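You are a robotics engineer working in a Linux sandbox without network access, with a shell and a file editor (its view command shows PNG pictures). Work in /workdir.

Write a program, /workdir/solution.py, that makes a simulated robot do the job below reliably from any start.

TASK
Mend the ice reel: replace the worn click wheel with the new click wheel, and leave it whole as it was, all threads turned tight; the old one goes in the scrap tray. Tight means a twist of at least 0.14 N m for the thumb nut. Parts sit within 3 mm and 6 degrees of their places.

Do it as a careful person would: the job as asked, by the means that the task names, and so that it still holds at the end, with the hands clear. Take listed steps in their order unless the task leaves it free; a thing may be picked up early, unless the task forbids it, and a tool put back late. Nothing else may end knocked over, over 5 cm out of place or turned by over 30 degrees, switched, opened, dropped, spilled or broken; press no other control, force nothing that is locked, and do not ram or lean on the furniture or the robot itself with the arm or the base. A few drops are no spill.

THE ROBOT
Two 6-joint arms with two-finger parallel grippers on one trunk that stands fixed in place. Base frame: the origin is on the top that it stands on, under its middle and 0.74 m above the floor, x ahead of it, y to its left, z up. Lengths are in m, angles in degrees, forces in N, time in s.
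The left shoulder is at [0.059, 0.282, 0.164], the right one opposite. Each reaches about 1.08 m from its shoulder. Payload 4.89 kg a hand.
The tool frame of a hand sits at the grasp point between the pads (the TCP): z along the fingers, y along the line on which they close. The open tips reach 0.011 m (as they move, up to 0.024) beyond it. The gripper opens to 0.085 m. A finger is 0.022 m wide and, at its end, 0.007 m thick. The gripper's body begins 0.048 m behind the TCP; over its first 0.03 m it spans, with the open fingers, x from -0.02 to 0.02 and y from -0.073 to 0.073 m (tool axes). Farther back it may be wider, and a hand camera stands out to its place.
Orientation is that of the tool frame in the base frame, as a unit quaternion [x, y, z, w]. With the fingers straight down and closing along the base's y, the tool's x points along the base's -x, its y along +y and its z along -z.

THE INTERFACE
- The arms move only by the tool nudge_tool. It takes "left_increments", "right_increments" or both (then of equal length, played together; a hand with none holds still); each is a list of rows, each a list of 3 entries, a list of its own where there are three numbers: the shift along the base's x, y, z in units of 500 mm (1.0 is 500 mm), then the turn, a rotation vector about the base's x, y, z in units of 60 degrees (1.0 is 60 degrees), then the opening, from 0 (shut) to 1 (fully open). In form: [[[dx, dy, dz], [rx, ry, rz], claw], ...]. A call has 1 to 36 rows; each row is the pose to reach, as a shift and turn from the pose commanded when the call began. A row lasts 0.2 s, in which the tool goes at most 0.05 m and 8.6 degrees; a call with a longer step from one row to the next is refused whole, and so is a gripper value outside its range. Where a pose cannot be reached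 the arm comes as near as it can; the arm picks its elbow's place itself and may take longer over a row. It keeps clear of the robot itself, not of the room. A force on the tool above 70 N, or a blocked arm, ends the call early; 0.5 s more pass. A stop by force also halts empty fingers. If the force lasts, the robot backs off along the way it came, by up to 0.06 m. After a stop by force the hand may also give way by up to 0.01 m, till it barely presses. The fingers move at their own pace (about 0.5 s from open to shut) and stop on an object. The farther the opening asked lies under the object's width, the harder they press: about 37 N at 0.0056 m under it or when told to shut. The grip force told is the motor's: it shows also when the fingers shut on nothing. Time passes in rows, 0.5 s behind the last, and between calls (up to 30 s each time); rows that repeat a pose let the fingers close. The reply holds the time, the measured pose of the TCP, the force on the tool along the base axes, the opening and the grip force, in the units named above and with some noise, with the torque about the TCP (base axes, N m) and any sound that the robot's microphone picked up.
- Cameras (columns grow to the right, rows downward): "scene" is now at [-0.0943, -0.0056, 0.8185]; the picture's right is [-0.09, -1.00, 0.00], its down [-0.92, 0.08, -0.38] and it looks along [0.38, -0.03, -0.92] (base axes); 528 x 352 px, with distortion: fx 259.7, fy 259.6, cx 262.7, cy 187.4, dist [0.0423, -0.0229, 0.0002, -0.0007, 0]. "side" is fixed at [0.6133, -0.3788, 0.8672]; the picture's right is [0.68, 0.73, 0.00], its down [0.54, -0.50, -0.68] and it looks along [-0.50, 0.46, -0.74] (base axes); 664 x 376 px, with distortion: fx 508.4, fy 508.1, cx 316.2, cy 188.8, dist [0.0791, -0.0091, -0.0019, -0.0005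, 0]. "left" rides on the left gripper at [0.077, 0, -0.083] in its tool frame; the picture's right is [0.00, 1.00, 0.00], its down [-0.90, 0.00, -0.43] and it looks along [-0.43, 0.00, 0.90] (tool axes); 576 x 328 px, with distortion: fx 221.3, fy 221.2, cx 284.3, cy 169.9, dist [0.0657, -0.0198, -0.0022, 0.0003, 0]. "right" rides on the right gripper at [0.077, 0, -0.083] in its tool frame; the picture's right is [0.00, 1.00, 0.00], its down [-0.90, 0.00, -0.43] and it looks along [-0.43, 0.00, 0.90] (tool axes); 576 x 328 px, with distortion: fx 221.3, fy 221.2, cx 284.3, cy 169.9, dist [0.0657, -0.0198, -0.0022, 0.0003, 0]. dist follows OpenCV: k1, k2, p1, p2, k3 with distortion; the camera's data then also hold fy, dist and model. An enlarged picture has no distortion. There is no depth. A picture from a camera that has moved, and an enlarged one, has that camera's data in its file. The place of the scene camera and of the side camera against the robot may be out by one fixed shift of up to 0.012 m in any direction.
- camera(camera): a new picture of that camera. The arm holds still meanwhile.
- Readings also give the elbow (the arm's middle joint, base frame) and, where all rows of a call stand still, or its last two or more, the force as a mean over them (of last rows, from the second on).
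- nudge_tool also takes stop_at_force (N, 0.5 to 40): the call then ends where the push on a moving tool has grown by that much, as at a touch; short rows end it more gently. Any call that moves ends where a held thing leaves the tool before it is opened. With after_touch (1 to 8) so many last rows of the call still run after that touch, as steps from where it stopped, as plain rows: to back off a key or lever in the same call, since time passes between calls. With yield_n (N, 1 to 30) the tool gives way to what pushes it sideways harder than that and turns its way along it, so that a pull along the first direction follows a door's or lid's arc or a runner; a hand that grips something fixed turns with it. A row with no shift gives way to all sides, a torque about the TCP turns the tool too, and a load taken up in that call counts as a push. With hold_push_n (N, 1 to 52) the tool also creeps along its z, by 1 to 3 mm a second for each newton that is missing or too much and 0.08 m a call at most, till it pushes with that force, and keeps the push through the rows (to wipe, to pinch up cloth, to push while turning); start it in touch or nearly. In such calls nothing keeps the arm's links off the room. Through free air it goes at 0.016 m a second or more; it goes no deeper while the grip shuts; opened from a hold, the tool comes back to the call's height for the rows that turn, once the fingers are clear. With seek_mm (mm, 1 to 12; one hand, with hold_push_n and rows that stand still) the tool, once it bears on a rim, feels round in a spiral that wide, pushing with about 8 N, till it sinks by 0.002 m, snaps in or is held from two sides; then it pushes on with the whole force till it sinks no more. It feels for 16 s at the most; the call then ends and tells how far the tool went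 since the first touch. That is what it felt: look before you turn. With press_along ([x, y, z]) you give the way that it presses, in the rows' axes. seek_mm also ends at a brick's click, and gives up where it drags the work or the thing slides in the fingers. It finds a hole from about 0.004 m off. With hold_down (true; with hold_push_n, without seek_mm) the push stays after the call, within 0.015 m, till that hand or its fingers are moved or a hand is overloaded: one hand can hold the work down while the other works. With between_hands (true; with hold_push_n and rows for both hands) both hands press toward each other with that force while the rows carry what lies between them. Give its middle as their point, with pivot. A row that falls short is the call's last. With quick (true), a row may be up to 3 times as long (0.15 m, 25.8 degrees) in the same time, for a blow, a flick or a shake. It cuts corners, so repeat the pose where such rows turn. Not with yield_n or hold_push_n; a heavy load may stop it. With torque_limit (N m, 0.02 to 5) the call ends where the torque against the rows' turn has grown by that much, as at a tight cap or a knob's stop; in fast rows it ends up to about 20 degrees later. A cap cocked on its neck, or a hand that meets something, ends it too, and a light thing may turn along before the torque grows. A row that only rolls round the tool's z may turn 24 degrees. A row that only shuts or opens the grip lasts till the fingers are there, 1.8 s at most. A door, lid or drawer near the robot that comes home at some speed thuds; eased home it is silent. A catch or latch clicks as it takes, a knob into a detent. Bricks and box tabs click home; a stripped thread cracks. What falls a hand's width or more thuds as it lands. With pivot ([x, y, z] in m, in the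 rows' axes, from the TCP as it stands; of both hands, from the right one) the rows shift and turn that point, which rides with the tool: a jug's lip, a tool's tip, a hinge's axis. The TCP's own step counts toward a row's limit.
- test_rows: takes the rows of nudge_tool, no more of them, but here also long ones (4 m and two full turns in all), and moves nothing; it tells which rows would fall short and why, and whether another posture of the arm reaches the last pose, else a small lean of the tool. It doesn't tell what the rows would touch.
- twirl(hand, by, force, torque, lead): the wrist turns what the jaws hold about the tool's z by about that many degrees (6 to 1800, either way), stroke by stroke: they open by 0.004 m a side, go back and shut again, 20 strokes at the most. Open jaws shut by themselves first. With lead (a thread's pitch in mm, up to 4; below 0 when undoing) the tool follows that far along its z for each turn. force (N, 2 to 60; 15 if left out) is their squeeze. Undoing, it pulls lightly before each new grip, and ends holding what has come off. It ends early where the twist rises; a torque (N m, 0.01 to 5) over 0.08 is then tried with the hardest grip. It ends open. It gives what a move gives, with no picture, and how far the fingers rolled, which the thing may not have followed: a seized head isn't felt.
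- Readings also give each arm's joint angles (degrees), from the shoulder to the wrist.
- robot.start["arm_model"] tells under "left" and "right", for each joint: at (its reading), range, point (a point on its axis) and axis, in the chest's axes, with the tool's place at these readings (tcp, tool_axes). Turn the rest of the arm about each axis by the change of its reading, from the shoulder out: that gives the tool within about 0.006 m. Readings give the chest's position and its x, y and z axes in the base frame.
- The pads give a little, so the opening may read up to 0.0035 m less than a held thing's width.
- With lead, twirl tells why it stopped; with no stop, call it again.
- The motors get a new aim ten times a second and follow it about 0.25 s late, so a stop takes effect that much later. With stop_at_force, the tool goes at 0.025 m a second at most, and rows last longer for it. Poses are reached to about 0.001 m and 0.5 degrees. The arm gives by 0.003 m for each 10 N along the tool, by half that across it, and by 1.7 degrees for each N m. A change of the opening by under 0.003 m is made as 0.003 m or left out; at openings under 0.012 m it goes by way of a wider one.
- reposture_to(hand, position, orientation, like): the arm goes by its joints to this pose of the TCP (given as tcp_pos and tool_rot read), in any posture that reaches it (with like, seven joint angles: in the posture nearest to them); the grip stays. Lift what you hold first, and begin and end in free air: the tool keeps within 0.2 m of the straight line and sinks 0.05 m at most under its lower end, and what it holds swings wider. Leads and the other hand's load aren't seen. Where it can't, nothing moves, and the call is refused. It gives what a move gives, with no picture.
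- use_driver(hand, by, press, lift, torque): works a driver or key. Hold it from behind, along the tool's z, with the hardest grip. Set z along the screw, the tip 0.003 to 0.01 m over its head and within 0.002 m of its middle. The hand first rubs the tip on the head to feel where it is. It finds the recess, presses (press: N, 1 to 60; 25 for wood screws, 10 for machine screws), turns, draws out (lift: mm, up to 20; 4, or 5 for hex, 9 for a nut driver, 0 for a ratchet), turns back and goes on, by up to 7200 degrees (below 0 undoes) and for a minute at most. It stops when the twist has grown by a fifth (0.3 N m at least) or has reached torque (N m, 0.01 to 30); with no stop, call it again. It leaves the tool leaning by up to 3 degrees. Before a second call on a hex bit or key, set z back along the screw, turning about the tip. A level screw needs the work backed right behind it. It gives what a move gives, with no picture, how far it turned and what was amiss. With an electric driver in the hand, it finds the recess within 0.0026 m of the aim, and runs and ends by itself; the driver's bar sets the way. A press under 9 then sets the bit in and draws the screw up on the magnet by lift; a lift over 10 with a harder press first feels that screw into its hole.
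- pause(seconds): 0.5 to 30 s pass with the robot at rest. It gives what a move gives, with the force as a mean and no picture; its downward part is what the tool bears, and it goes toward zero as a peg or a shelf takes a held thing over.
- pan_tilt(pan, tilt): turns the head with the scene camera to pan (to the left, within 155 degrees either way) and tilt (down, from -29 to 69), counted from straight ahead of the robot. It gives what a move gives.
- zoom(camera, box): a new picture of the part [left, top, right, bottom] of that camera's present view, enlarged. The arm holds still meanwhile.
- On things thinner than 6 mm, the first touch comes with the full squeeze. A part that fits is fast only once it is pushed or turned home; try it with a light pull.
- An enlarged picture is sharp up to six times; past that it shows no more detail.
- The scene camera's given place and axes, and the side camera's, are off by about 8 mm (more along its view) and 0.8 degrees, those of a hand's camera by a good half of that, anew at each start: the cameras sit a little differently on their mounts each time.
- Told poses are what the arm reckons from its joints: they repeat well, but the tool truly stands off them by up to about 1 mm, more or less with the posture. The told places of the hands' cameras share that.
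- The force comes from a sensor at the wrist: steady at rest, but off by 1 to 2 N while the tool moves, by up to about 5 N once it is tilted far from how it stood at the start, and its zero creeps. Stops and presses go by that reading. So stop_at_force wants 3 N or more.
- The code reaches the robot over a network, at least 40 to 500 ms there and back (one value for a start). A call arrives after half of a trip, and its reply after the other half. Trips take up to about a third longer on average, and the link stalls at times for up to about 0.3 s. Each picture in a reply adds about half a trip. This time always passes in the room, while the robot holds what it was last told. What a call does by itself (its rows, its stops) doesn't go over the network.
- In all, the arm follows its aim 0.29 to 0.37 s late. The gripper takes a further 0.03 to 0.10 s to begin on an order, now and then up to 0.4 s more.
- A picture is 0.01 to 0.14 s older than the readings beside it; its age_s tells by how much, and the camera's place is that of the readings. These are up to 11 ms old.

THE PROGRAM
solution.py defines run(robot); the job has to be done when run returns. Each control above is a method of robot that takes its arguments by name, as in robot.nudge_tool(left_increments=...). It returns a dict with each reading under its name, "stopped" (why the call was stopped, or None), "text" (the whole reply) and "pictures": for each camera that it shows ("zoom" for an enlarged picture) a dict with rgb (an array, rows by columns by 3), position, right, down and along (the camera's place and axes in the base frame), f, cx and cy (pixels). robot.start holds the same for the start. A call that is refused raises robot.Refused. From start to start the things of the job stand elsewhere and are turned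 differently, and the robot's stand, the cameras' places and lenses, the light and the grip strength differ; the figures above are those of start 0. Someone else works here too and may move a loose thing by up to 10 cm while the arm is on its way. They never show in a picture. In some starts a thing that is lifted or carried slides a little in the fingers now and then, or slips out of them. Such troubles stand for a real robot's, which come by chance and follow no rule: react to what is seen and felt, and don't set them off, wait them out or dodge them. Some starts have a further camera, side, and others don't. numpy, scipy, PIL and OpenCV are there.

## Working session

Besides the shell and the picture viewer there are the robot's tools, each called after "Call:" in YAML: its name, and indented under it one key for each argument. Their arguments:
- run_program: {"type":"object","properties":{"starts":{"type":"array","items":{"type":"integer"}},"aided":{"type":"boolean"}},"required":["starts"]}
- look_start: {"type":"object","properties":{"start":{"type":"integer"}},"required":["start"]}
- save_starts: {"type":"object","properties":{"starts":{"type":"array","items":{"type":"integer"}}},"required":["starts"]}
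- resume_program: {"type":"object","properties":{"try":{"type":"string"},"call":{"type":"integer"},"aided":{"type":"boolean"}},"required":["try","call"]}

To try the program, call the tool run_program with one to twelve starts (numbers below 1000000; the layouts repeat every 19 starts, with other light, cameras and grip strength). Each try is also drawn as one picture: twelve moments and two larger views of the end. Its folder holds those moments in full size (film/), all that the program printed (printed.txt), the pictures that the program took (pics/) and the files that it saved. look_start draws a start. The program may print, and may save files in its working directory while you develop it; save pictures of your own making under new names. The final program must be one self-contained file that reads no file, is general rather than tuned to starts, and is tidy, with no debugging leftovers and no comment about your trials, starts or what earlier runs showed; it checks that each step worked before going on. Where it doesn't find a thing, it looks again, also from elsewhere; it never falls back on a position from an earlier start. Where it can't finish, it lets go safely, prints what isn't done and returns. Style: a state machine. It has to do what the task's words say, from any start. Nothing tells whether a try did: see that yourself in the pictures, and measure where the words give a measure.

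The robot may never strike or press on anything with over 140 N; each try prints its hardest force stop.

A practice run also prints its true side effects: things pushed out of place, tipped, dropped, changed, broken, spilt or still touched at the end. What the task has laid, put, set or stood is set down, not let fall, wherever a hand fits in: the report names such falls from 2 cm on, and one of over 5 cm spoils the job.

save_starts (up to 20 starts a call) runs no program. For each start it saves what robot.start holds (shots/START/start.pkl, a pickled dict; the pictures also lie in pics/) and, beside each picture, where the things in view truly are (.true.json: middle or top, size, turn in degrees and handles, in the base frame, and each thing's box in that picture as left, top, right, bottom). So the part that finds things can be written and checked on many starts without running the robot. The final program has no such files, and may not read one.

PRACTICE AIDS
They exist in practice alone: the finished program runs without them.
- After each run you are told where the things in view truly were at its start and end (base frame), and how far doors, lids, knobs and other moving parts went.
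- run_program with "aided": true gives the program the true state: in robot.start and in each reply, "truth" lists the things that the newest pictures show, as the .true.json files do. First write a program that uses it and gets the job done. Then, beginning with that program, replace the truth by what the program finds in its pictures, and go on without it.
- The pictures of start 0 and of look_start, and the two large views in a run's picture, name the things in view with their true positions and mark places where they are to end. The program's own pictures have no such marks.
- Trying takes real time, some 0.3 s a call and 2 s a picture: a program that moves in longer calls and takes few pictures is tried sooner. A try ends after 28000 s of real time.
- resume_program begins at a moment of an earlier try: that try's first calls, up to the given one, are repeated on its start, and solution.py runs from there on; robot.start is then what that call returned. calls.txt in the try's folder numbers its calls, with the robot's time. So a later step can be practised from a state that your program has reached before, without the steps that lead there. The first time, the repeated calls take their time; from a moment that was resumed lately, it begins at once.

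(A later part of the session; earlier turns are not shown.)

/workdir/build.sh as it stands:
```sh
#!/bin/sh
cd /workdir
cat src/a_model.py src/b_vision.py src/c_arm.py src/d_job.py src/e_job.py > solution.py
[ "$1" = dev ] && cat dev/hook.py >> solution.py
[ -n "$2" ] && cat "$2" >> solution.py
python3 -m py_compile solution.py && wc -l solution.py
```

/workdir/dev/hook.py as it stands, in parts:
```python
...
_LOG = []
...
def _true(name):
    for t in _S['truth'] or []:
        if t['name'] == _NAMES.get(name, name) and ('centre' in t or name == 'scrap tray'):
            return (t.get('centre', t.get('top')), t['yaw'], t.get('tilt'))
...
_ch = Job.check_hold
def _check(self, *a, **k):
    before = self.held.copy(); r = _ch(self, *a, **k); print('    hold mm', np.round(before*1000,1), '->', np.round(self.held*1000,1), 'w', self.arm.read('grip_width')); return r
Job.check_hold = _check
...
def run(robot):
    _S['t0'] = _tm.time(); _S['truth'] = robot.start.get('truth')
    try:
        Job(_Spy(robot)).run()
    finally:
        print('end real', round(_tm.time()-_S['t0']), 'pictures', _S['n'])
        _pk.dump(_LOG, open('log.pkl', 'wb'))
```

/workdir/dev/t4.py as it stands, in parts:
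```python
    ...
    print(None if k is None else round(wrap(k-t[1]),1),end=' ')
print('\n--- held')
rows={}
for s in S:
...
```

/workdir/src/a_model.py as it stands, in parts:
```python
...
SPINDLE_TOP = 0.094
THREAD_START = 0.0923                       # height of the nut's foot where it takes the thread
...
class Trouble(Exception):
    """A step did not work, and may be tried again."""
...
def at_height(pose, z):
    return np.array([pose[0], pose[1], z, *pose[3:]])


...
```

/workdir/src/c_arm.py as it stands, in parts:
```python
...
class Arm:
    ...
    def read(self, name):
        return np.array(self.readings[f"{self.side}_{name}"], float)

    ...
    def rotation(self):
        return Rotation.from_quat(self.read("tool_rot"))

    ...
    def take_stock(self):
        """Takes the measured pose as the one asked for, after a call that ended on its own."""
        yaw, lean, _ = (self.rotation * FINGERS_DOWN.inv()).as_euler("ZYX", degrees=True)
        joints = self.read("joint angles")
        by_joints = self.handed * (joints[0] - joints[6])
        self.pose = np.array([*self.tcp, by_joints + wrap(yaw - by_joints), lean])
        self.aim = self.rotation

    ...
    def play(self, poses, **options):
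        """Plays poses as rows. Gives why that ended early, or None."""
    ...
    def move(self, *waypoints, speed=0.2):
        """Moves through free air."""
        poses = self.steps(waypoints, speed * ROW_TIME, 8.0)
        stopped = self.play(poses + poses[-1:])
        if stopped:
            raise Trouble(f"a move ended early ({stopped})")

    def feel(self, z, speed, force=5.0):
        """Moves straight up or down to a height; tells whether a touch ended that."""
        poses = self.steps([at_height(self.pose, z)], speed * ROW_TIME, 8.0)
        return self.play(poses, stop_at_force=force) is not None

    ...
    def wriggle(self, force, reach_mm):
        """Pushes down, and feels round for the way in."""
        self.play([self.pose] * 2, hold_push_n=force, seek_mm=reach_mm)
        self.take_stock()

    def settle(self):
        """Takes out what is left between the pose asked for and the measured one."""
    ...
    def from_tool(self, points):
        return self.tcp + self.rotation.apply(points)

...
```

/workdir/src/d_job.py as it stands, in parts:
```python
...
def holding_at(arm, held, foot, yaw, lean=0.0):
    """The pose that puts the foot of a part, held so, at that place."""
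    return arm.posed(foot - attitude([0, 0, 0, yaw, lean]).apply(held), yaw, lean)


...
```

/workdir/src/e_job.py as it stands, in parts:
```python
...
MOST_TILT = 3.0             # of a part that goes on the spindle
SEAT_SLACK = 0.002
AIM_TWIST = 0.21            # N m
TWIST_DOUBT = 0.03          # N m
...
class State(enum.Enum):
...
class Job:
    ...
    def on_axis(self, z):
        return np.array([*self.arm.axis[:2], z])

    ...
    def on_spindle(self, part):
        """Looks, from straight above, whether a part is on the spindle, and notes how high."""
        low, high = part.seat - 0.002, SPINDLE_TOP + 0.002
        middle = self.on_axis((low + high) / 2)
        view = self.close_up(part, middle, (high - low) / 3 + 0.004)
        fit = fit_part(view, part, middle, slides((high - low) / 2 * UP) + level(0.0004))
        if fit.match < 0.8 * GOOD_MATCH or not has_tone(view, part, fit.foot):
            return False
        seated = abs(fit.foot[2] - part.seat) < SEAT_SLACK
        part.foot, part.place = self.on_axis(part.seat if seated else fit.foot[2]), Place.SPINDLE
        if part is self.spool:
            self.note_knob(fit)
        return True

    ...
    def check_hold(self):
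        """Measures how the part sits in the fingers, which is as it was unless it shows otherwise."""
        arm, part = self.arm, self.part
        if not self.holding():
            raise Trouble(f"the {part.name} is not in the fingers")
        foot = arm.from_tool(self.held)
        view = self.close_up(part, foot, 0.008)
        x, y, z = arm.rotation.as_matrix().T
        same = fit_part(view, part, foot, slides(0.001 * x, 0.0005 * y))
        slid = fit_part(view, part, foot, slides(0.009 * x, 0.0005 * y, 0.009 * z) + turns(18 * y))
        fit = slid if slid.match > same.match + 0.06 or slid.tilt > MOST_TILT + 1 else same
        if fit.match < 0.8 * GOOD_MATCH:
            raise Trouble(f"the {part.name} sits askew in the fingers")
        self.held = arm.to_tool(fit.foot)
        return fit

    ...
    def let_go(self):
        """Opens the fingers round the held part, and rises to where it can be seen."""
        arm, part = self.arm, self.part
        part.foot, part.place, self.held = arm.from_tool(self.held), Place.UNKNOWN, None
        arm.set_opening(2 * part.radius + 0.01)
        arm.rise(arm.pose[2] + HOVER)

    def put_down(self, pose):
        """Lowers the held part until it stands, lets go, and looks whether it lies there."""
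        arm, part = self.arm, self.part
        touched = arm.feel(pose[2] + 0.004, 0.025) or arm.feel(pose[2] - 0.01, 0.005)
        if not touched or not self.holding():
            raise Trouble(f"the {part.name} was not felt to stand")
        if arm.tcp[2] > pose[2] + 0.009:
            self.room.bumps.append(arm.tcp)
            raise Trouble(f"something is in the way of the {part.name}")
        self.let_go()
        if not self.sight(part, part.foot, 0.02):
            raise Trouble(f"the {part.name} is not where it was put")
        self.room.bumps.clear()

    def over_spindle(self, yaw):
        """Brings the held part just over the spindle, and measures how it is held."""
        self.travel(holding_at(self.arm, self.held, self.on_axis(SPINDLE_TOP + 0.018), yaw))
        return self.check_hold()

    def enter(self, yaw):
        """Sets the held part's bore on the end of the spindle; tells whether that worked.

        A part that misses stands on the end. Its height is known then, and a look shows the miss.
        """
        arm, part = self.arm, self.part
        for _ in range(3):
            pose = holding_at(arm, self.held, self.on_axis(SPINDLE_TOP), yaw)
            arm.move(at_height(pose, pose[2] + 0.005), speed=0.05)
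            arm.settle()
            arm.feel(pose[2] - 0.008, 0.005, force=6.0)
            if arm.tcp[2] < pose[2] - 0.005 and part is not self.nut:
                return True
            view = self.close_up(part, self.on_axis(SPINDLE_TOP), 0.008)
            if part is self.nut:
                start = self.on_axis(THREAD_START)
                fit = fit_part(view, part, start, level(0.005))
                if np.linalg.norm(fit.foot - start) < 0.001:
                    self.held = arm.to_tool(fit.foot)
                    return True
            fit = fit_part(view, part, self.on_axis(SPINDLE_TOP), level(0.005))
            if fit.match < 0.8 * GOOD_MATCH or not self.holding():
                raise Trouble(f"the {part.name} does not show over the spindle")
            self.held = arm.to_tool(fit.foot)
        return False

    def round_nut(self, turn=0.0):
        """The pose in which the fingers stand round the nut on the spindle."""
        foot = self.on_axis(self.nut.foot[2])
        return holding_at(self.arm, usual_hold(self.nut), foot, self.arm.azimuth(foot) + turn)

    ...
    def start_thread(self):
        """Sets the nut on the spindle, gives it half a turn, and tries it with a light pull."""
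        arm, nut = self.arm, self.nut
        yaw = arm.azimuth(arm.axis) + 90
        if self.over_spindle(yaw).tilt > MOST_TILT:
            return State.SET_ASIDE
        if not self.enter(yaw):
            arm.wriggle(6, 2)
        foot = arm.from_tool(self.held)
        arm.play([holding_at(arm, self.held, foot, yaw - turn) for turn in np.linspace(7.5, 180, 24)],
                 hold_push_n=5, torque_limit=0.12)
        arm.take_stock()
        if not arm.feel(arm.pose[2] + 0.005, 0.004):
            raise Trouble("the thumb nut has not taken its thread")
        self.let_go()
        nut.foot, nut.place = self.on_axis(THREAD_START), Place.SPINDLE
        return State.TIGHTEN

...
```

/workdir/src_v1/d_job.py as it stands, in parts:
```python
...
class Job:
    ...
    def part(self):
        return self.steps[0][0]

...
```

```bash
cd /workdir && python3 - <<'EOF'
p='src/e_job.py'; s=open(p).read()
s=s.replace("SEAT_SLACK = 0.002\n","SEAT_SLACK = 0.0045         # of a part's height on the spindle, as a picture tells it\nNUT_SEAT_SLACK = 0.0025\n")
s=s.replace("        seated = abs(fit.foot[2] - part.seat) < SEAT_SLACK\n","        seated = fit.foot[2] - part.seat < (NUT_SEAT_SLACK if part is self.nut else SEAT_SLACK)\n")
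s=s.replace("""        fit = slid if slid.match > same.match + 0.06 or slid.tilt > MOST_TILT + 1 else same
""","""        moved = np.linalg.norm(slid.foot - same.foot) > 0.002 and slid.match > same.match + 0.06
        fit = slid if moved or slid.tilt > MOST_TILT + 1 else same
""")
old=s[s.index('    def enter(self, yaw):'):s.index('    def round_nut(')]
new='''    def enter(self, yaw):
        """Lowers the held part's bore onto the end of the spindle; tells whether it slid on."""
        arm = self.arm
        pose = holding_at(arm, self.held, self.on_axis(SPINDLE_TOP), yaw)
        arm.move(at_height(pose, pose[2] + 0.005), speed=0.05)
        arm.settle()
        return not arm.feel(pose[2] - 0.01, 0.005, force=6.0 if self.part is self.nut else 10.0)

'''
s=s.replace(old,new)
old=s[s.index('        if self.over_spindle(yaw).tilt > MOST_TILT:'):s.index('        self.let_go()\n        nut.foot, nut.place = self.on_axis(THREAD_START)')]
new='''        for attempt in range(3):
            if self.over_spindle(yaw).tilt > MOST_TILT:
                return State.SET_ASIDE
            self.enter(yaw)
            if attempt:
                arm.wriggle(6, 3)
            foot = arm.from_tool(self.held)
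            arm.play([holding_at(arm, self.held, foot, yaw - turn) for turn in range(8, 181, 8)],
                     hold_push_n=5, torque_limit=0.12)
            arm.take_stock()
            if arm.feel(arm.pose[2] + 0.005, 0.004):
                break
        else:
            raise Trouble("the thumb nut does not take its thread")
'''
s=s.replace(old,new)
open(p,'w').write(s)
p='dev/hook.py'; s=open(p).read()
s=s.replace("""    before = self.held.copy(); r = _ch(self, *a, **k); print(""","""    before = self.held.copy(); r = _ch(self, *a, **k); _LOG.append(dict(fn='hold', part=self.part.name, before=before, after=self.held.copy(), tcp=self.arm.tcp, rot=self.arm.rotation.as_quat(), axis=self.arm.axis, true=_true(self.part.name), fits=[e['r'] for e in _LOG if e['fn']=='fit_part'][-2:])); print(""")
s=s.replace("""        print('end real',""","""        print('\\n' * 1500); print('end real',""")
open(p,'w').write(s)
EOF
./build.sh dev
```

```text
1627 solution.py
```

Call:
run_program:
  starts: [3,4,6,8,10,12,13,14,15,16,17,18]
  aided: true

```text
start 3: the program ran to its end; ended at 879 s after 307 calls; force stops 0; side effects: none; picture: runs/014_start3/film.png
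truly, at the start (base frame, m): new click wheel middle [0.261, -0.237, 0.005], turned 33.0 degrees; reel spool middle [0.33, -0.03, 0.069], turned -90.0 degrees; drag collar middle [0.33, -0.03, 0.079], turned -90.0 degrees; thumb nut middle [0.33, -0.03, 0.093], turned -90.0 degrees; scrap tray top [0.32, -0.37, 0.004], turned -90.0 degrees; reel leaflet middle [0.595, -0.143, 0.133], turned -84.0 degrees; scrap tray middle [0.32, -0.37, 0.012], turned -90.0 degrees
truly, at the end (base frame, m): new click wheel middle [0.33, -0.03, 0.047], turned -10.0 degrees; reel spool middle [0.33, -0.03, 0.069], turned -89.0 degrees; drag collar middle [0.33, -0.03, 0.079], turned -104.0 degrees; thumb nut middle [0.33, -0.03, 0.093], turned 11.0 degrees; worn click wheel middle [0.32, -0.366, 0.009], turned -46.0 degrees; scrap tray top [0.32, -0.37, 0.004], turned -90.0 degrees; scrap tray middle [0.32, -0.37, 0.012], turned -90.0 degrees; reel leaflet middle [0.595, -0.143, 0.133], turned -84.0 degrees
joint 3 at its end (1 is at the shoulder); short by 0.027 m and 0.0 degrees)
inspect: a move ended early (the arm fell short)
== 863.9 recover  [left] real 930
== 865.0 inspect  [left] real 931
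    find_tray #60 [ 0.3215 -0.3685 90.5   ] true ([0.32, -0.37, 0.004], -90.0, None)
    fit_part #61 worn click wheel mid [ 0.3206 -0.3659  0.009 ] tilt 0.0 spin -9.5 m 0.44 true ([0.32, -0.366, 0.009], -46.0, 0)
    fit_part #61 worn click wheel mid [ 0.3206 -0.3658  0.009 ] tilt 0.0 spin -9.5 m 0.44 true ([0.32, -0.366, 0.009], -46.0, 0)
    has_tone #61 worn click wheel True
    has_tone #61 worn click wheel True
      876.9 nudge_tool {} p [0.3205, -0.367, 0.3124] F [-2.3, -1.6, -0.4] Tz 0.02 w 0.0847 : left hand out of reach, approached as far as the arm can: row 3 (row 3: joint 3 at its end (1 is at the shoulder); short by 0.027 m and 0.0 degrees)
inspect: a move ended early (the arm fell short)
== 876.9 recover  [left] real 941
== 878.0 give_up  [left] real 942





























































































































































































































































































































































































































































































































































































































































































































































































































































































































































































































































































































































































































































































































































































































































































































































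end real 942 pictures 61

start 4: the program ran to its end; ended at 788 s after 243 calls; force stops 0; side effects: none; picture: runs/014_start4/film.png
truly, at the start (base frame, m): new click wheel middle [0.302, -0.257, 0.005], turned 125.0 degrees; reel spool middle [0.23, 0.02, 0.069], turned -90.0 degrees; drag collar middle [0.23, 0.02, 0.079], turned -90.0 degrees; thumb nut middle [0.23, 0.02, 0.093], turned -90.0 degrees; scrap tray top [0.345, -0.039, 0.004], turned 100.0 degrees; reel leaflet middle [0.545, 0.045, 0.133], turned -88.0 degrees; scrap tray middle [0.345, -0.039, 0.012], turned 100.0 degrees; lake window left casement middle [0.819, -0.031, 0.648], turned to 0.0 degrees (shut 0.0, open 60.0)
truly, at the end (base frame, m): new click wheel middle [0.23, 0.02, 0.047], turned 90.0 degrees; reel spool middle [0.23, 0.02, 0.069], turned -91.0 degrees; drag collar middle [0.23, 0.02, 0.079], turned -87.0 degrees; thumb nut middle [0.23, 0.02, 0.093], turned 11.0 degrees; worn click wheel middle [0.344, -0.04, 0.009], turned -36.0 degrees; scrap tray top [0.345, -0.039, 0.004], turned 100.0 degrees; reel leaflet middle [0.545, 0.045, 0.133], turned -88.0 degrees
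truly, parts that move: lake window left casement turns from 0 (shut) to 60 (open) degrees: 0 at the start, 0 to 0 on the way, 0 at the end
0.9, 0.4, 1.0] Tz 0.17 w 0.0269 : 
      772.3 nudge_tool {} p [0.2298, 0.0199, 0.1131] F [-1.0, -0.1, 1.0] Tz 0.23 w 0.0269 : 
      774.2 nudge_tool {} p [0.2298, 0.0199, 0.1131] F [-0.9, 0.1, 0.9] Tz 0.0 w 0.0435 : 
      775.8 nudge_tool {} p [0.2298, 0.02, 0.1601] F [-0.9, 0.4, 0.5] Tz -0.01 w 0.0435 : 
    fit_part #41 thumb nut mid [0.2299 0.02   0.0928] tilt 0.0 spin 0.0 m 0.47 true ([0.23, 0.02, 0.093], 11.0, 0)
    has_tone #41 thumb nut True
== 775.8 inspect  [left] real 866
    find_tray #42 [  0.346  -0.04  103.   ] true ([0.345, -0.039, 0.004], 100.0, None)
    fit_part #43 worn click wheel mid [ 0.3453 -0.0407  0.009 ] tilt 0.0 spin 1.7 m 0.50 true ([0.344, -0.04, 0.009], -36.0, 0)
    fit_part #43 worn click wheel mid [ 0.3454 -0.0407  0.009 ] tilt 0.0 spin 1.8 m 0.50 true ([0.344, -0.04, 0.009], -36.0, 0)
    has_tone #43 worn click wheel True
    has_tone #43 worn click wheel True
The reel is mended, and its thumb nut is tight with 0.23 N m.






































































































































































































































































































































































































































































































































































































































































































































































































































































































































































































































































































































































































































































































































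






















































































































































































































end real 878 pictures 43

start 6: the program ran to its end; ended at 823 s after 238 calls; force stops 0; side effects: none; picture: runs/014_start6/film.png
truly, at the start (base frame, m): new click wheel middle [0.401, -0.008, 0.005], turned -94.0 degrees; reel spool middle [0.33, 0.02, 0.069], turned -90.0 degrees; drag collar middle [0.33, 0.02, 0.079], turned -90.0 degrees; thumb nut middle [0.33, 0.02, 0.093], turned -90.0 degrees; scrap tray top [0.388, -0.134, 0.004], turned -173.0 degrees; reel leaflet middle [0.608, 0.013, 0.133], turned -87.0 degrees
truly, at the end (base frame, m): new click wheel middle [0.33, 0.019, 0.047], turned 171.0 degrees; reel spool middle [0.33, 0.019, 0.069], turned -90.0 degrees; drag collar middle [0.33, 0.019, 0.079], turned -75.0 degrees; thumb nut middle [0.33, 0.02, 0.093], turned -5.0 degrees; worn click wheel middle [0.402, -0.132, 0.009], turned -82.0 degrees; scrap tray top [0.388, -0.134, 0.004], turned -173.0 degrees; reel leaflet middle [0.608, 0.013, 0.133], turned -87.0 degrees
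truly, parts that move: lake window right casement turns from 0 (shut) to 60 (open) degrees: 0 at the start, 0 to 0 on the way, 0 at the end; tackle window right casement turns from 0 (shut) to 60 (open) degrees: 0 at the start, 0 to 0 on the way, 0 at the end
7, -0.5, 0.4] Tz 0.13 w 0.0269 : 
      804.3 nudge_tool {} p [0.3303, 0.0198, 0.1124] F [0.2, -0.5, 0.4] Tz 0.21 w 0.0269 : 
      806.5 nudge_tool {} p [0.3303, 0.0198, 0.1123] F [0.3, -0.3, 0.0] Tz 0.01 w 0.0437 : 
      808.2 nudge_tool {} p [0.3303, 0.0196, 0.16] F [0.7, -0.7, -0.1] Tz 0.0 w 0.0437 : 
    fit_part #43 thumb nut mid [0.3304 0.0198 0.0918] tilt 0.0 spin 0.0 m 0.40 true ([0.33, 0.02, 0.093], -5.0, 0)
    has_tone #43 thumb nut True
== 808.2 inspect  [left] real 890
    find_tray #44 [ 0.388 -0.133  8.   ] true ([0.388, -0.134, 0.004], -173.0, None)
    fit_part #45 worn click wheel mid [ 0.4019 -0.1313  0.009 ] tilt 0.0 spin -5.4 m 0.46 true ([0.402, -0.132, 0.009], -82.0, 0)
    fit_part #45 worn click wheel mid [ 0.4019 -0.1313  0.009 ] tilt 0.0 spin -5.5 m 0.46 true ([0.402, -0.132, 0.009], -82.0, 0)
    has_tone #45 worn click wheel True
    has_tone #45 worn click wheel True
The reel is mended, and its thumb nut is tight with 0.21 N m.













































































































































































































































































































































































































































































































































































































































































































































































































































































































































































































































































































































































































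















































































































































































































































































































































end real 903 pictures 45

start 8: the program ran to its end; ended at 798 s after 234 calls; force stops 0; side effects: none; picture: runs/014_start8/film.png
truly, at the start (base frame, m): new click wheel middle [0.372, -0.174, 0.005], turned -23.0 degrees; reel spool middle [0.28, 0.02, 0.069], turned -90.0 degrees; drag collar middle [0.28, 0.02, 0.079], turned -90.0 degrees; thumb nut middle [0.28, 0.02, 0.093], turned -90.0 degrees; scrap tray top [0.27, -0.32, 0.004], turned -90.0 degrees; reel leaflet middle [0.541, 0.049, 0.133], turned -98.0 degrees
truly, at the end (base frame, m): new click wheel middle [0.28, 0.02, 0.047], turned 11.0 degrees; reel spool middle [0.28, 0.02, 0.069], turned -90.0 degrees; drag collar middle [0.28, 0.02, 0.079], turned -90.0 degrees; thumb nut middle [0.28, 0.02, 0.093], turned 7.0 degrees; worn click wheel middle [0.269, -0.319, 0.009], turned -44.0 degrees; scrap tray top [0.27, -0.32, 0.004], turned -90.0 degrees; reel leaflet middle [0.541, 0.049, 0.133], turned -98.0 degrees
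.2, 0.1] Tz 0.01 w 0.0276 : 
      778.8 nudge_tool {} p [0.2803, 0.0198, 0.1133] F [0.9, -1.7, -0.3] Tz 0.2 w 0.0276 : 
      780.9 nudge_tool {} p [0.2803, 0.0198, 0.1133] F [0.9, -1.4, -0.2] Tz -0.01 w 0.0435 : 
      782.6 nudge_tool {} p [0.2802, 0.0199, 0.1599] F [0.7, -0.3, -0.2] Tz -0.03 w 0.0435 : 
    fit_part #41 thumb nut mid [0.2801 0.0201 0.0928] tilt 0.0 spin 0.0 m 0.46 true ([0.28, 0.02, 0.093], 7.0, 0)
    has_tone #41 thumb nut True
== 782.6 inspect  [left] real 832
    find_tray #42 [ 0.269  -0.3185 90.    ] true ([0.27, -0.32, 0.004], -90.0, None)
    fit_part #43 worn click wheel mid [ 0.2679 -0.3188  0.009 ] tilt 0.0 spin -7.3 m 0.56 true ([0.269, -0.319, 0.009], -44.0, 0)
    fit_part #43 worn click wheel mid [ 0.2679 -0.3188  0.009 ] tilt 0.0 spin -7.3 m 0.56 true ([0.269, -0.319, 0.009], -44.0, 0)
    has_tone #43 worn click wheel True
    has_tone #43 worn click wheel True
The reel is mended, and its thumb nut is tight with 0.22 N m.


















































































































































































































































































































































































































































































































































































































































































































































































































































































































































































































































































































































































































































































































































































































































































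










































































end real 845 pictures 43

start 10: the program ran to its end; ended at 798 s after 227 calls; force stops 0; side effects: none; picture: runs/014_start10/film.png
truly, at the start (base frame, m): new click wheel middle [0.468, -0.088, 0.005], turned -36.0 degrees; reel spool middle [0.33, -0.08, 0.069], turned -90.0 degrees; drag collar middle [0.33, -0.08, 0.079], turned -90.0 degrees; thumb nut middle [0.33, -0.08, 0.093], turned -90.0 degrees; scrap tray top [0.397, -0.256, 0.004], turned -35.0 degrees; reel leaflet middle [0.626, -0.152, 0.133], turned -88.0 degrees; scrap tray middle [0.397, -0.256, 0.012], turned -35.0 degrees
truly, at the end (base frame, m): new click wheel middle [0.33, -0.08, 0.047], turned -89.0 degrees; reel spool middle [0.33, -0.08, 0.069], turned -89.0 degrees; drag collar middle [0.33, -0.08, 0.079], turned -90.0 degrees; thumb nut middle [0.33, -0.08, 0.093], turned 15.0 degrees; worn click wheel middle [0.394, -0.254, 0.009], turned -171.0 degrees; scrap tray top [0.397, -0.256, 0.004], turned -35.0 degrees
, 1.0] Tz -0.01 w 0.0277 : 
      779.2 nudge_tool {} p [0.3305, -0.08, 0.1134] F [-0.1, 0.2, 0.3] Tz 0.2 w 0.0277 : 
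      781.4 nudge_tool {} p [0.3305, -0.08, 0.1133] F [0.0, 0.3, 0.2] Tz 0.0 w 0.0436 : 
      783.1 nudge_tool {} p [0.3303, -0.08, 0.1598] F [0.3, 0.4, -0.4] Tz -0.02 w 0.0436 : 
    fit_part #41 thumb nut mid [ 0.3303 -0.0798  0.0925] tilt 0.0 spin 0.0 m 0.46 true ([0.33, -0.08, 0.093], 15.0, 0)
    has_tone #41 thumb nut True
== 783.1 inspect  [left] real 839
    find_tray #42 [  0.3975  -0.2555 144.5   ] true ([0.397, -0.256, 0.004], -35.0, None)
    fit_part #43 worn click wheel mid [ 0.3947 -0.2539  0.009 ] tilt 0.0 spin 5.8 m 0.51 true ([0.394, -0.254, 0.009], -171.0, 0)
    fit_part #43 worn click wheel mid [ 0.3947 -0.2539  0.009 ] tilt 0.0 spin 5.8 m 0.51 true ([0.394, -0.254, 0.009], -171.0, 0)
    has_tone #43 worn click wheel True
    has_tone #43 worn click wheel True
The reel is mended, and its thumb nut is tight with 0.21 N m.





























































































































































































































































































































































































































































































































































































































































































































































































































































































































































































































































































































































































































































































































































































































































































































































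end real 853 pictures 43

start 12: the program ran to its end; ended at 768 s after 237 calls; force stops 0; side effects: none; picture: runs/014_start12/film.png
truly, at the start (base frame, m): new click wheel middle [0.425, -0.028, 0.005], turned 109.0 degrees; reel spool middle [0.33, -0.03, 0.069], turned -90.0 degrees; drag collar middle [0.33, -0.03, 0.079], turned -90.0 degrees; thumb nut middle [0.33, -0.03, 0.093], turned -90.0 degrees; scrap tray top [0.422, -0.222, 0.004], turned -32.0 degrees; scrap tray middle [0.422, -0.222, 0.012], turned -32.0 degrees; reel leaflet middle [0.664, -0.044, 0.133], turned -89.0 degrees
truly, at the end (base frame, m): new click wheel middle [0.33, -0.03, 0.047], turned 70.0 degrees; reel spool middle [0.33, -0.03, 0.069], turned -91.0 degrees; drag collar middle [0.33, -0.03, 0.079], turned -105.0 degrees; thumb nut middle [0.33, -0.03, 0.093], turned 7.0 degrees; worn click wheel middle [0.422, -0.222, 0.009], turned -166.0 degrees; scrap tray top [0.422, -0.222, 0.004], turned -32.0 degrees; reel leaflet middle [0.664, -0.044, 0.133], turned -89.0 degrees
Tz 0.2 w 0.0275 : 
      750.6 nudge_tool {} p [0.3298, -0.0296, 0.113] F [0.1, -0.8, -0.1] Tz 0.21 w 0.0275 : 
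      752.6 nudge_tool {} p [0.3298, -0.0296, 0.113] F [0.4, -0.5, -0.1] Tz 0.0 w 0.0435 : 
      754.1 nudge_tool {} p [0.3298, -0.0297, 0.1596] F [0.2, -0.5, 0.1] Tz -0.02 w 0.0435 : 
    fit_part #41 thumb nut mid [ 0.3298 -0.0297  0.0926] tilt 0.0 spin 0.0 m 0.49 true ([0.33, -0.03, 0.093], 7.0, 0)
    has_tone #41 thumb nut True
== 754.1 inspect  [left] real 831
    find_tray #42 [  0.4215  -0.221  148.    ] true ([0.422, -0.222, 0.004], -32.0, None)
    fit_part #43 worn click wheel mid [ 0.4218 -0.2217  0.009 ] tilt 0.0 spin 10.3 m 0.48 true ([0.422, -0.222, 0.009], -166.0, 0)
    fit_part #43 worn click wheel mid [ 0.4218 -0.2217  0.009 ] tilt 0.0 spin 10.3 m 0.48 true ([0.422, -0.222, 0.009], -166.0, 0)
    has_tone #43 worn click wheel True
    has_tone #43 worn click wheel True
The reel is mended, and its thumb nut is tight with 0.21 N m.





























































































































































































































































































































































































































































































































































































































































































































































































































































































































































































































































































































































































































































































































































































































































































































































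end real 843 pictures 43

start 13: the program ran to its end; ended at 750 s after 234 calls; force stops 0; side effects: none; picture: runs/014_start13/film.png
truly, at the start (base frame, m): new click wheel middle [0.494, -0.204, 0.005], turned 78.0 degrees; reel spool middle [0.33, 0.02, 0.069], turned -90.0 degrees; drag collar middle [0.33, 0.02, 0.079], turned -90.0 degrees; thumb nut middle [0.33, 0.02, 0.093], turned -90.0 degrees; scrap tray top [0.32, -0.32, 0.004], turned -90.0 degrees; reel leaflet middle [0.555, 0.12, 0.133], turned -73.0 degrees; scrap tray middle [0.32, -0.32, 0.012], turned -90.0 degrees
truly, at the end (base frame, m): new click wheel middle [0.33, 0.02, 0.047], turned 30.0 degrees; reel spool middle [0.33, 0.02, 0.069], turned -89.0 degrees; drag collar middle [0.33, 0.02, 0.079], turned -75.0 degrees; thumb nut middle [0.33, 0.02, 0.093], turned -19.0 degrees; worn click wheel middle [0.317, -0.319, 0.009], turned -44.0 degrees; scrap tray top [0.32, -0.32, 0.004], turned -90.0 degrees; reel leaflet middle [0.555, 0.12, 0.133], turned -73.0 degrees
0.9, 0.3] Tz 0.17 w 0.028 : 
      732.2 nudge_tool {} p [0.3297, 0.0202, 0.1131] F [-0.1, -0.7, 0.3] Tz 0.23 w 0.028 : 
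      734.1 nudge_tool {} p [0.3297, 0.0202, 0.1131] F [-0.4, -0.3, 0.0] Tz -0.01 w 0.0435 : 
      735.6 nudge_tool {} p [0.3297, 0.02, 0.1604] F [0.0, -0.5, -0.3] Tz -0.02 w 0.0435 : 
    fit_part #41 thumb nut mid [0.3303 0.02   0.0926] tilt 0.0 spin 0.0 m 0.44 true ([0.33, 0.02, 0.093], -19.0, 0)
    has_tone #41 thumb nut True
== 735.6 inspect  [left] real 807
    find_tray #42 [ 0.3195 -0.318  90.    ] true ([0.32, -0.32, 0.004], -90.0, None)
    fit_part #43 worn click wheel mid [ 0.3162 -0.3178  0.009 ] tilt 0.0 spin -7.8 m 0.49 true ([0.317, -0.319, 0.009], -44.0, 0)
    fit_part #43 worn click wheel mid [ 0.3162 -0.3178  0.009 ] tilt 0.0 spin -7.8 m 0.49 true ([0.317, -0.319, 0.009], -44.0, 0)
    has_tone #43 worn click wheel True
    has_tone #43 worn click wheel True
The reel is mended, and its thumb nut is tight with 0.24 N m.





























































































































































































































































































































































































































































































































































































































































































































































































































































































































































































































































































































































































































































































































































































































































































































































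end real 820 pictures 43

start 14: the program ran to its end; ended at 878 s after 278 calls; force stops 0; side effects: none; picture: runs/014_start14/film.png
truly, at the start (base frame, m): new click wheel middle [0.347, 0.002, 0.005], turned 149.0 degrees; reel spool middle [0.28, 0.02, 0.069], turned -90.0 degrees; drag collar middle [0.28, 0.02, 0.079], turned -90.0 degrees; thumb nut middle [0.28, 0.02, 0.093], turned -90.0 degrees; worn click wheel middle [0.28, 0.02, 0.047], turned -90.0 degrees; scrap tray top [0.27, -0.32, 0.004], turned -90.0 degrees; reel leaflet middle [0.534, 0.003, 0.133], turned -96.0 degrees; tackle window right casement middle [0.869, -0.469, 0.648], turned to 0.0 degrees (shut 0.0, open 60.0)
truly, at the end (base frame, m): new click wheel middle [0.28, 0.02, 0.047], turned -150.0 degrees; reel spool middle [0.28, 0.02, 0.069], turned -101.0 degrees; drag collar middle [0.28, 0.02, 0.079], turned -46.0 degrees; thumb nut middle [0.28, 0.02, 0.093], turned -10.0 degrees; worn click wheel middle [0.268, -0.324, 0.009], turned -114.0 degrees; scrap tray top [0.27, -0.32, 0.004], turned -90.0 degrees; reel leaflet middle [0.534, 0.003, 0.133], turned -96.0 degrees
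truly, parts that move: tackle window right casement turns from 0 (shut) to 60 (open) degrees: 0 at the start, 0 to 0 on the way, 0 at the end
 0.5] Tz 0.0 w 0.0276 : 
      858.7 nudge_tool {} p [0.2793, 0.0202, 0.1135] F [0.2, -0.6, 0.5] Tz 0.21 w 0.0276 : 
      860.7 nudge_tool {} p [0.2793, 0.0202, 0.1135] F [-0.1, -0.5, 0.0] Tz -0.01 w 0.0435 : 
      862.4 nudge_tool {} p [0.2792, 0.0202, 0.1597] F [-0.1, -0.3, -0.2] Tz -0.02 w 0.0435 : 
    fit_part #51 thumb nut mid [0.2792 0.0198 0.0939] tilt 0.0 spin 0.0 m 0.46 true ([0.28, 0.02, 0.093], -10.0, 0)
    has_tone #51 thumb nut True
== 862.4 inspect  [right] real 915
    find_tray #52 [ 0.2695 -0.3195 90.5   ] true ([0.27, -0.32, 0.004], -90.0, None)
    fit_part #53 worn click wheel mid [ 0.2679 -0.3236  0.009 ] tilt 0.0 spin 3.1 m 0.46 true ([0.268, -0.324, 0.009], -114.0, 0)
    fit_part #53 worn click wheel mid [ 0.2679 -0.3236  0.009 ] tilt 0.0 spin 3.2 m 0.46 true ([0.268, -0.324, 0.009], -114.0, 0)
    has_tone #53 worn click wheel True
    has_tone #53 worn click wheel True
The reel is mended, and its thumb nut is tight with 0.22 N m.



































































































































































































































































































































































































































































































































































































































































































































































































































































































































































































































































































































































































































































































































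

























































































































































































































end real 928 pictures 53

start 15: the program ran to its end; ended at 828 s after 254 calls; force stops 0; side effects: none; picture: runs/014_start15/film.png
truly, at the start (base frame, m): new click wheel middle [0.311, -0.178, 0.005], turned 151.0 degrees; reel spool middle [0.33, 0.02, 0.069], turned -90.0 degrees; drag collar middle [0.33, 0.02, 0.079], turned -90.0 degrees; thumb nut middle [0.33, 0.02, 0.093], turned -90.0 degrees; scrap tray top [0.32, -0.32, 0.004], turned -90.0 degrees; reel leaflet middle [0.555, -0.028, 0.133], turned -70.0 degrees; scrap tray middle [0.32, -0.32, 0.012], turned -90.0 degrees
truly, at the end (base frame, m): new click wheel middle [0.33, 0.02, 0.047], turned 110.0 degrees; reel spool middle [0.33, 0.02, 0.069], turned -88.0 degrees; drag collar middle [0.33, 0.02, 0.079], turned -76.0 degrees; thumb nut middle [0.33, 0.02, 0.093], turned -11.0 degrees; worn click wheel middle [0.318, -0.328, 0.009], turned -112.0 degrees; scrap tray top [0.32, -0.32, 0.004], turned -90.0 degrees; reel leaflet middle [0.555, -0.028, 0.133], turned -70.0 degrees
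0.0, 0.5, -0.5] Tz 0.15 w 0.0269 : 
      810.5 nudge_tool {} p [0.3303, 0.02, 0.1129] F [0.1, 0.4, -0.5] Tz 0.2 w 0.0269 : 
      812.5 nudge_tool {} p [0.3303, 0.02, 0.1129] F [-0.1, 1.0, -0.3] Tz -0.02 w 0.0439 : 
      814.1 nudge_tool {} p [0.3299, 0.02, 0.1598] F [-0.4, -0.2, -0.8] Tz -0.01 w 0.0439 : 
    fit_part #46 thumb nut mid [0.3304 0.0199 0.092 ] tilt 0.0 spin 0.0 m 0.45 true ([0.33, 0.02, 0.093], -11.0, 0)
    has_tone #46 thumb nut True
== 814.1 inspect  [left] real 899
    find_tray #47 [ 0.319 -0.319 90.   ] true ([0.32, -0.32, 0.004], -90.0, None)
    fit_part #48 worn click wheel mid [ 0.3173 -0.3276  0.009 ] tilt 0.0 spin 4.0 m 0.49 true ([0.318, -0.328, 0.009], -112.0, 0)
    fit_part #48 worn click wheel mid [ 0.3173 -0.3276  0.009 ] tilt 0.0 spin 4.1 m 0.49 true ([0.318, -0.328, 0.009], -112.0, 0)
    has_tone #48 worn click wheel True
    has_tone #48 worn click wheel True
The reel is mended, and its thumb nut is tight with 0.23 N m.


















































































































































































































































































































































































































































































































































































































































































































































































































































































































































































































































































































































































































































































































































































































































































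










































































end real 911 pictures 48

start 16: the program ran to its end; ended at 404 s after 104 calls; force stops 0; side effects: none; picture: runs/014_start16/film.png
truly, at the start (base frame, m): new click wheel middle [0.324, 0.04, 0.005], turned -19.0 degrees; reel spool middle [0.23, 0.02, 0.069], turned -90.0 degrees; thumb nut middle [0.23, 0.02, 0.093], turned -90.0 degrees; scrap tray top [0.22, -0.32, 0.004], turned -90.0 degrees; reel leaflet middle [0.474, 0.135, 0.133], turned -92.0 degrees; tackle window right casement middle [0.819, -0.469, 0.648], turned to 0.0 degrees (shut 0.0, open 60.0); lake window left casement middle [0.819, -0.031, 0.648], turned to 0.0 degrees (shut 0.0, open 60.0)
truly, at the end (base frame, m): new click wheel middle [0.324, 0.04, 0.005], turned -19.0 degrees; reel spool middle [0.23, 0.02, 0.069], turned -90.0 degrees; drag collar middle [0.36, -0.195, 0.005], turned -60.0 degrees; thumb nut middle [0.315, -0.121, 0.008], turned -96.0 degrees; scrap tray top [0.22, -0.32, 0.004], turned -90.0 degrees; reel leaflet middle [0.474, 0.135, 0.133], turned -92.0 degrees; scrap tray middle [0.22, -0.32, 0.012], turned -90.0 degrees
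truly, parts that move: tackle window right casement turns from 0 (shut) to 60 (open) degrees: 0 at the start, 0 to 0 on the way, 0 at the end; lake window left casement turns from 0 (shut) to 60 (open) degrees: 0 at the start, 0 to 0 on the way, 0 at the end
20
== 388.2 set_aside spool [left] real 420
set_aside: the place is out of reach
== 388.2 recover spool [left] real 420
== 388.2 set_aside spool [left] real 420
set_aside: the place is out of reach
== 388.2 recover spool [left] real 420
== 388.2 set_aside spool [left] real 420
set_aside: the place is out of reach
== 388.2 recover spool [left] real 421
== 388.2 set_aside spool [left] real 421
set_aside: the place is out of reach
== 388.2 give_up spool [left] real 421
Not done: the spool is not taken off the reel.
Not done: the worn click wheel is not put in the scrap tray.
Not done: the new click wheel is not fitted to the reel.
Not done: the spool is not fitted to the reel.
Not done: the drag collar is not fitted to the reel.
Not done: the thumb nut is not fitted to the reel.
Not done: the thumb nut is not tight.
      397.8 nudge_tool {'stop_at_force': 5.0} p [0.2302, 0.0194, 0.0731] F [-0.1, 0.9, 1.1] Tz -0.01 w 0.0578 : stopped in row 18 (left hand): touch














































































































































































































































































































































































































































































































































































































































































































































































































































































































































































































































































































































































































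














































































































































































































































































































































end real 440 pictures 24

start 17: the program ran to its end; ended at 911 s after 260 calls; force stops 0; side effects: none; picture: runs/014_start17/film.png
truly, at the start (base frame, m): new click wheel middle [0.232, -0.131, 0.005], turned 70.0 degrees; reel spool middle [0.33, 0.02, 0.069], turned -90.0 degrees; drag collar middle [0.33, 0.02, 0.079], turned -90.0 degrees; thumb nut middle [0.33, 0.02, 0.093], turned -90.0 degrees; scrap tray top [0.32, -0.32, 0.004], turned -90.0 degrees; reel leaflet middle [0.623, -0.09, 0.133], turned -83.0 degrees; scrap tray middle [0.32, -0.32, 0.012], turned -90.0 degrees
truly, at the end (base frame, m): new click wheel middle [0.33, 0.02, 0.047], turned 50.0 degrees; reel spool middle [0.33, 0.02, 0.069], turned -89.0 degrees; drag collar middle [0.33, 0.02, 0.079], turned -90.0 degrees; thumb nut middle [0.33, 0.02, 0.093], turned -51.0 degrees; worn click wheel middle [0.32, -0.324, 0.009], turned -114.0 degrees; scrap tray top [0.32, -0.32, 0.004], turned -90.0 degrees
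 [-0.6, 0.0, -0.1] Tz 0.18 w 0.027 : 
      889.1 nudge_tool {} p [0.3299, 0.02, 0.1127] F [-0.5, -0.1, 0.1] Tz 0.2 w 0.027 : 
      891.5 nudge_tool {} p [0.3299, 0.02, 0.1126] F [-0.5, -0.1, 0.1] Tz -0.01 w 0.0437 : 
      893.4 nudge_tool {} p [0.33, 0.02, 0.1598] F [-0.7, 0.5, -0.6] Tz -0.02 w 0.0437 : 
    fit_part #46 thumb nut mid [0.3301 0.02   0.0925] tilt 0.0 spin 0.0 m 0.45 true ([0.33, 0.02, 0.093], -51.0, 0)
    has_tone #46 thumb nut True
== 893.4 inspect  [left] real 933
    find_tray #47 [ 0.32   -0.3185 89.5   ] true ([0.32, -0.32, 0.004], -90.0, None)
    fit_part #48 worn click wheel mid [ 0.3204 -0.3239  0.009 ] tilt 0.0 spin 2.9 m 0.55 true ([0.32, -0.324, 0.009], -114.0, 0)
    fit_part #48 worn click wheel mid [ 0.3204 -0.324   0.009 ] tilt 0.0 spin 2.9 m 0.55 true ([0.32, -0.324, 0.009], -114.0, 0)
    has_tone #48 worn click wheel True
    has_tone #48 worn click wheel True
The reel is mended, and its thumb nut is tight with 0.22 N m.


















































































































































































































































































































































































































































































































































































































































































































































































































































































































































































































































































































































































































































































































































































































































































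










































































end real 948 pictures 48

start 18: the program ran to its end; ended at 798 s after 230 calls; force stops 0; side effects: none; picture: runs/014_start18/film.png
truly, at the start (base frame, m): new click wheel middle [0.419, 0.026, 0.005], turned -151.0 degrees; reel spool middle [0.28, -0.03, 0.069], turned -90.0 degrees; drag collar middle [0.28, -0.03, 0.079], turned -90.0 degrees; thumb nut middle [0.28, -0.03, 0.093], turned -90.0 degrees; scrap tray top [0.363, -0.094, 0.004], turned -86.0 degrees; reel leaflet middle [0.587, -0.085, 0.133], turned -95.0 degrees; scrap tray middle [0.363, -0.094, 0.012], turned -86.0 degrees
truly, at the end (base frame, m): new click wheel middle [0.28, -0.03, 0.047], turned 170.0 degrees; reel spool middle [0.28, -0.03, 0.069], turned -91.0 degrees; drag collar middle [0.28, -0.03, 0.079], turned -126.0 degrees; thumb nut middle [0.28, -0.03, 0.093], turned 9.0 degrees; worn click wheel middle [0.361, -0.095, 0.009], turned -43.0 degrees; scrap tray top [0.363, -0.094, 0.004], turned -86.0 degrees; reel leaflet middle [0.587, -0.085, 0.133], turned -95.0 degrees
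.3] Tz 0.0 w 0.0279 : 
      781.0 nudge_tool {} p [0.2809, -0.03, 0.1132] F [-0.7, 0.1, -0.2] Tz 0.25 w 0.0279 : 
      783.0 nudge_tool {} p [0.2809, -0.03, 0.1132] F [-0.4, 0.2, -0.2] Tz 0.01 w 0.0436 : 
      784.8 nudge_tool {} p [0.2806, -0.0301, 0.1602] F [-0.4, -0.1, -1.1] Tz -0.01 w 0.0436 : 
    fit_part #41 thumb nut mid [ 0.2811 -0.0302  0.092 ] tilt 0.0 spin 0.0 m 0.45 true ([0.28, -0.03, 0.093], 9.0, 0)
    has_tone #41 thumb nut True
== 784.8 inspect  [left] real 834
    find_tray #42 [ 0.3625 -0.094  94.5   ] true ([0.363, -0.094, 0.004], -86.0, None)
    fit_part #43 worn click wheel mid [ 0.3616 -0.0952  0.009 ] tilt 0.0 spin -5.8 m 0.47 true ([0.361, -0.095, 0.009], -43.0, 0)
    fit_part #43 worn click wheel mid [ 0.3616 -0.0952  0.009 ] tilt 0.0 spin -5.8 m 0.47 true ([0.361, -0.095, 0.009], -43.0, 0)
    has_tone #43 worn click wheel True
    has_tone #43 worn click wheel True
The reel is mended, and its thumb nut is tight with 0.25 N m.


















































































































































































































































































































































































































































































































































































































































































































































































































































































































































































































































































































































































































































































































































































































































































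










































































end real 846 pictures 43
```

```bash
cd /workdir && for s in 3 4 6 8 10 12 13 14 15 16 17 18; do echo "--- $s"; grep -E "^(==|[a-z_]+:)" runs/014_start$s/printed.txt | sed -E 's/^== [0-9.]+ //; s/ real [0-9]+//; s/ \[left\]//; s/ \[right\]/(R)/; s/ (thumb|drag|click)//g; s/ wheel//' | head -62 | tr '\n' ';' | cut -c1-1100; echo; grep -E "seek_mm" runs/014_start$s/printed.txt | cut -c1-210; done
```

```text
--- 3
survey nut(R);calibrate nut(R);calibrate nut(R);survey nut;unscrew nut;lift nut;set_aside nut;grasp collar;lift collar;set_aside collar;grasp spool;lift spool;set_aside spool;grasp worn;lift worn;scrap worn;grasp new;lift new;fit new;grasp spool;lift spool;fit spool;grasp collar;lift collar;fit collar;grasp nut;lift nut;start_thread nut;tighten nut;inspect ;inspect: a move ended early (the arm fell short);recover ;inspect ;inspect: a move ended early (the arm fell short);recover ;inspect ;inspect: a move ended early (the arm fell short);recover ;inspect ;inspect: a move ended early (the arm fell short);recover ;inspect ;inspect: a move ended early (the arm fell short);recover ;inspect ;inspect: a move ended early (the arm fell short);recover ;inspect ;inspect: a move ended early (the arm fell short);recover ;inspect ;inspect: a move ended early (the arm fell short);recover ;inspect ;inspect: a move ended early (the arm fell short);recover ;inspect ;inspect: a move ended early (the arm fell short);recover ;give_up ;

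      527.6 nudge_tool {'hold_push_n': 10, 'seek_mm': 2} p [0.3298, -0.0284, 0.0993] F [-1.1, -1.3, 1.0] Tz 0.01 w 0.0281 : the left tool went since the first touch: [0.0001, 0.0012, -0.0001] | stopped in row 2
--- 4
survey nut(R);calibrate nut(R);calibrate nut(R);survey nut;unscrew nut;lift nut;set_aside nut;grasp collar;lift collar;set_aside collar;grasp spool;lift spool;set_aside spool;grasp worn;lift worn;scrap worn;grasp new;lift new;fit new;grasp spool;lift spool;fit spool;grasp collar;lift collar;fit collar;grasp nut;lift nut;start_thread nut;tighten nut;inspect ;

      525.9 nudge_tool {'hold_push_n': 8, 'seek_mm': 4} p [0.2301, 0.0204, 0.0986] F [-0.7, 0.4, 1.7] Tz 0.0 w 0.0269 : the left tool went since the first touch: [0.0001, 0.0006, -0.0001] | stopped in row 2 (le
--- 6
survey nut(R);calibrate nut(R);calibrate nut(R);survey nut;unscrew nut;lift nut;set_aside nut;grasp collar;lift collar;set_aside collar;grasp spool;lift spool;set_aside spool;grasp worn;lift worn;scrap worn;grasp new;lift new;fit new;grasp spool;lift spool;fit spool;grasp collar;lift collar;fit collar;grasp nut;lift nut;start_thread nut;tighten nut;inspect ;

--- 8
survey nut(R);calibrate nut(R);calibrate nut(R);survey nut;unscrew nut;lift nut;set_aside nut;grasp collar;lift collar;set_aside collar;grasp spool;lift spool;set_aside spool;grasp worn;lift worn;scrap worn;grasp new;lift new;fit new;grasp spool;lift spool;fit spool;grasp collar;lift collar;fit collar;grasp nut;lift nut;start_thread nut;tighten nut;inspect ;

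--- 10
survey nut(R);calibrate nut(R);calibrate nut(R);survey nut;unscrew nut;lift nut;set_aside nut;grasp collar;lift collar;set_aside collar;grasp spool;lift spool;set_aside spool;grasp worn;lift worn;scrap worn;grasp new;lift new;fit new;grasp spool;lift spool;fit spool;grasp collar;lift collar;fit collar;grasp nut;lift nut;start_thread nut;tighten nut;inspect ;

--- 12
survey nut(R);calibrate nut(R);calibrate nut(R);survey nut;unscrew nut;lift nut;set_aside nut;grasp collar;lift collar;set_aside collar;grasp spool;lift spool;set_aside spool;grasp worn;lift worn;scrap worn;grasp new;lift new;fit new;grasp spool;lift spool;fit spool;grasp collar;lift collar;fit collar;grasp nut;lift nut;start_thread nut;tighten nut;inspect ;

--- 13
survey nut(R);calibrate nut(R);calibrate nut(R);survey nut;unscrew nut;lift nut;set_aside nut;grasp collar;lift collar;set_aside collar;grasp spool;lift spool;set_aside spool;grasp worn;lift worn;scrap worn;grasp new;lift new;fit new;grasp spool;lift spool;fit spool;grasp collar;lift collar;fit collar;grasp nut;lift nut;start_thread nut;tighten nut;inspect ;

--- 14
survey nut(R);calibrate nut(R);calibrate nut(R);survey nut;unscrew nut;lift nut;set_aside nut;grasp collar;lift collar;set_aside collar;grasp spool;lift spool;set_aside spool;grasp worn;lift worn;scrap worn;grasp new;lift new;fit new;fit: a move ended early (stopped in row 4 (left hand): the held thing left the tool; the commanded pose is now the measured one);recover new;locate new;grasp new;locate new;grasp new;locate new;grasp new;lift new(R);fit new(R);grasp spool(R);lift spool(R);fit spool(R);grasp collar(R);lift collar(R);fit collar(R);grasp nut(R);lift nut(R);start_thread nut(R);tighten nut(R);inspect (R);

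      644.8 nudge_tool {'hold_push_n': 10, 'seek_mm': 2} p [0.2791, 0.0187, 0.0992] F [0.3, 0.4, 0.8] Tz -0.01 w 0.0276 : the right tool went since the first touch: [-0.0004, -0.0012, -0.0002] | stopped in row 
--- 15
survey nut(R);calibrate nut(R);calibrate nut(R);survey nut;unscrew nut;lift nut;set_aside nut;grasp collar;lift collar;set_aside collar;grasp spool;lift spool;set_aside spool;grasp worn;lift worn;scrap worn;grasp new;grasp: the fingers did not shut on the new;recover new;locate new;grasp new;lift new;fit new;grasp spool;lift spool;fit spool;grasp collar;lift collar;fit collar;grasp nut;lift nut;start_thread nut;tighten nut;inspect ;

      569.4 nudge_tool {'hold_push_n': 8, 'seek_mm': 4} p [0.3298, 0.0197, 0.0987] F [0.7, -0.7, 0.5] Tz -0.01 w 0.0281 : the left tool went since the first touch: [-0.0005, 0.0009, 0.0] | stopped in row 2 (lef
--- 16
survey nut(R);calibrate nut(R);calibrate nut(R);survey nut;unscrew nut;lift nut;set_aside nut;grasp collar;lift collar;set_aside collar;grasp spool;lift spool;set_aside spool;set_aside: the place is out of reach;recover spool;set_aside spool;set_aside: the place is out of reach;recover spool;set_aside spool;set_aside: the place is out of reach;recover spool;set_aside spool;set_aside: the place is out of reach;recover spool;set_aside spool;set_aside: the place is out of reach;recover spool;set_aside spool;set_aside: the place is out of reach;recover spool;set_aside spool;set_aside: the place is out of reach;recover spool;set_aside spool;set_aside: the place is out of reach;recover spool;set_aside spool;set_aside: the place is out of reach;recover spool;set_aside spool;set_aside: the place is out of reach;recover spool;set_aside spool;set_aside: the place is out of reach;recover spool;set_aside spool;set_aside: the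 place is out of reach;recover spool;set_aside spool;set_aside: the place is out of reach;recover spool;set_aside spool;set_aside: the place is out of reach;recover spool;set

--- 17
survey nut(R);calibrate nut(R);calibrate nut(R);survey nut;unscrew nut;lift nut;set_aside nut;grasp collar;lift collar;set_aside collar;grasp spool;lift spool;set_aside spool;grasp worn;lift worn;scrap worn;grasp new;lift new;fit new;grasp spool;lift spool;fit spool;grasp collar;lift collar;fit collar;grasp nut;locate nut;grasp nut;lift nut;start_thread nut;tighten nut;inspect ;

      593.2 nudge_tool {'hold_push_n': 8, 'seek_mm': 4} p [0.33, 0.0196, 0.0992] F [-0.7, -0.1, 1.3] Tz -0.01 w 0.0262 : the left tool went since the first touch: [-0.0001, 0.0003, -0.0189] | stopped in row 2 (
--- 18
survey nut(R);calibrate nut(R);calibrate nut(R);survey nut;unscrew nut;lift nut;set_aside nut;grasp collar;lift collar;set_aside collar;grasp spool;lift spool;set_aside spool;grasp worn;lift worn;scrap worn;grasp new;lift new;fit new;grasp spool;lift spool;fit spool;grasp collar;lift collar;fit collar;grasp nut;lift nut;start_thread nut;tighten nut;inspect ;
```

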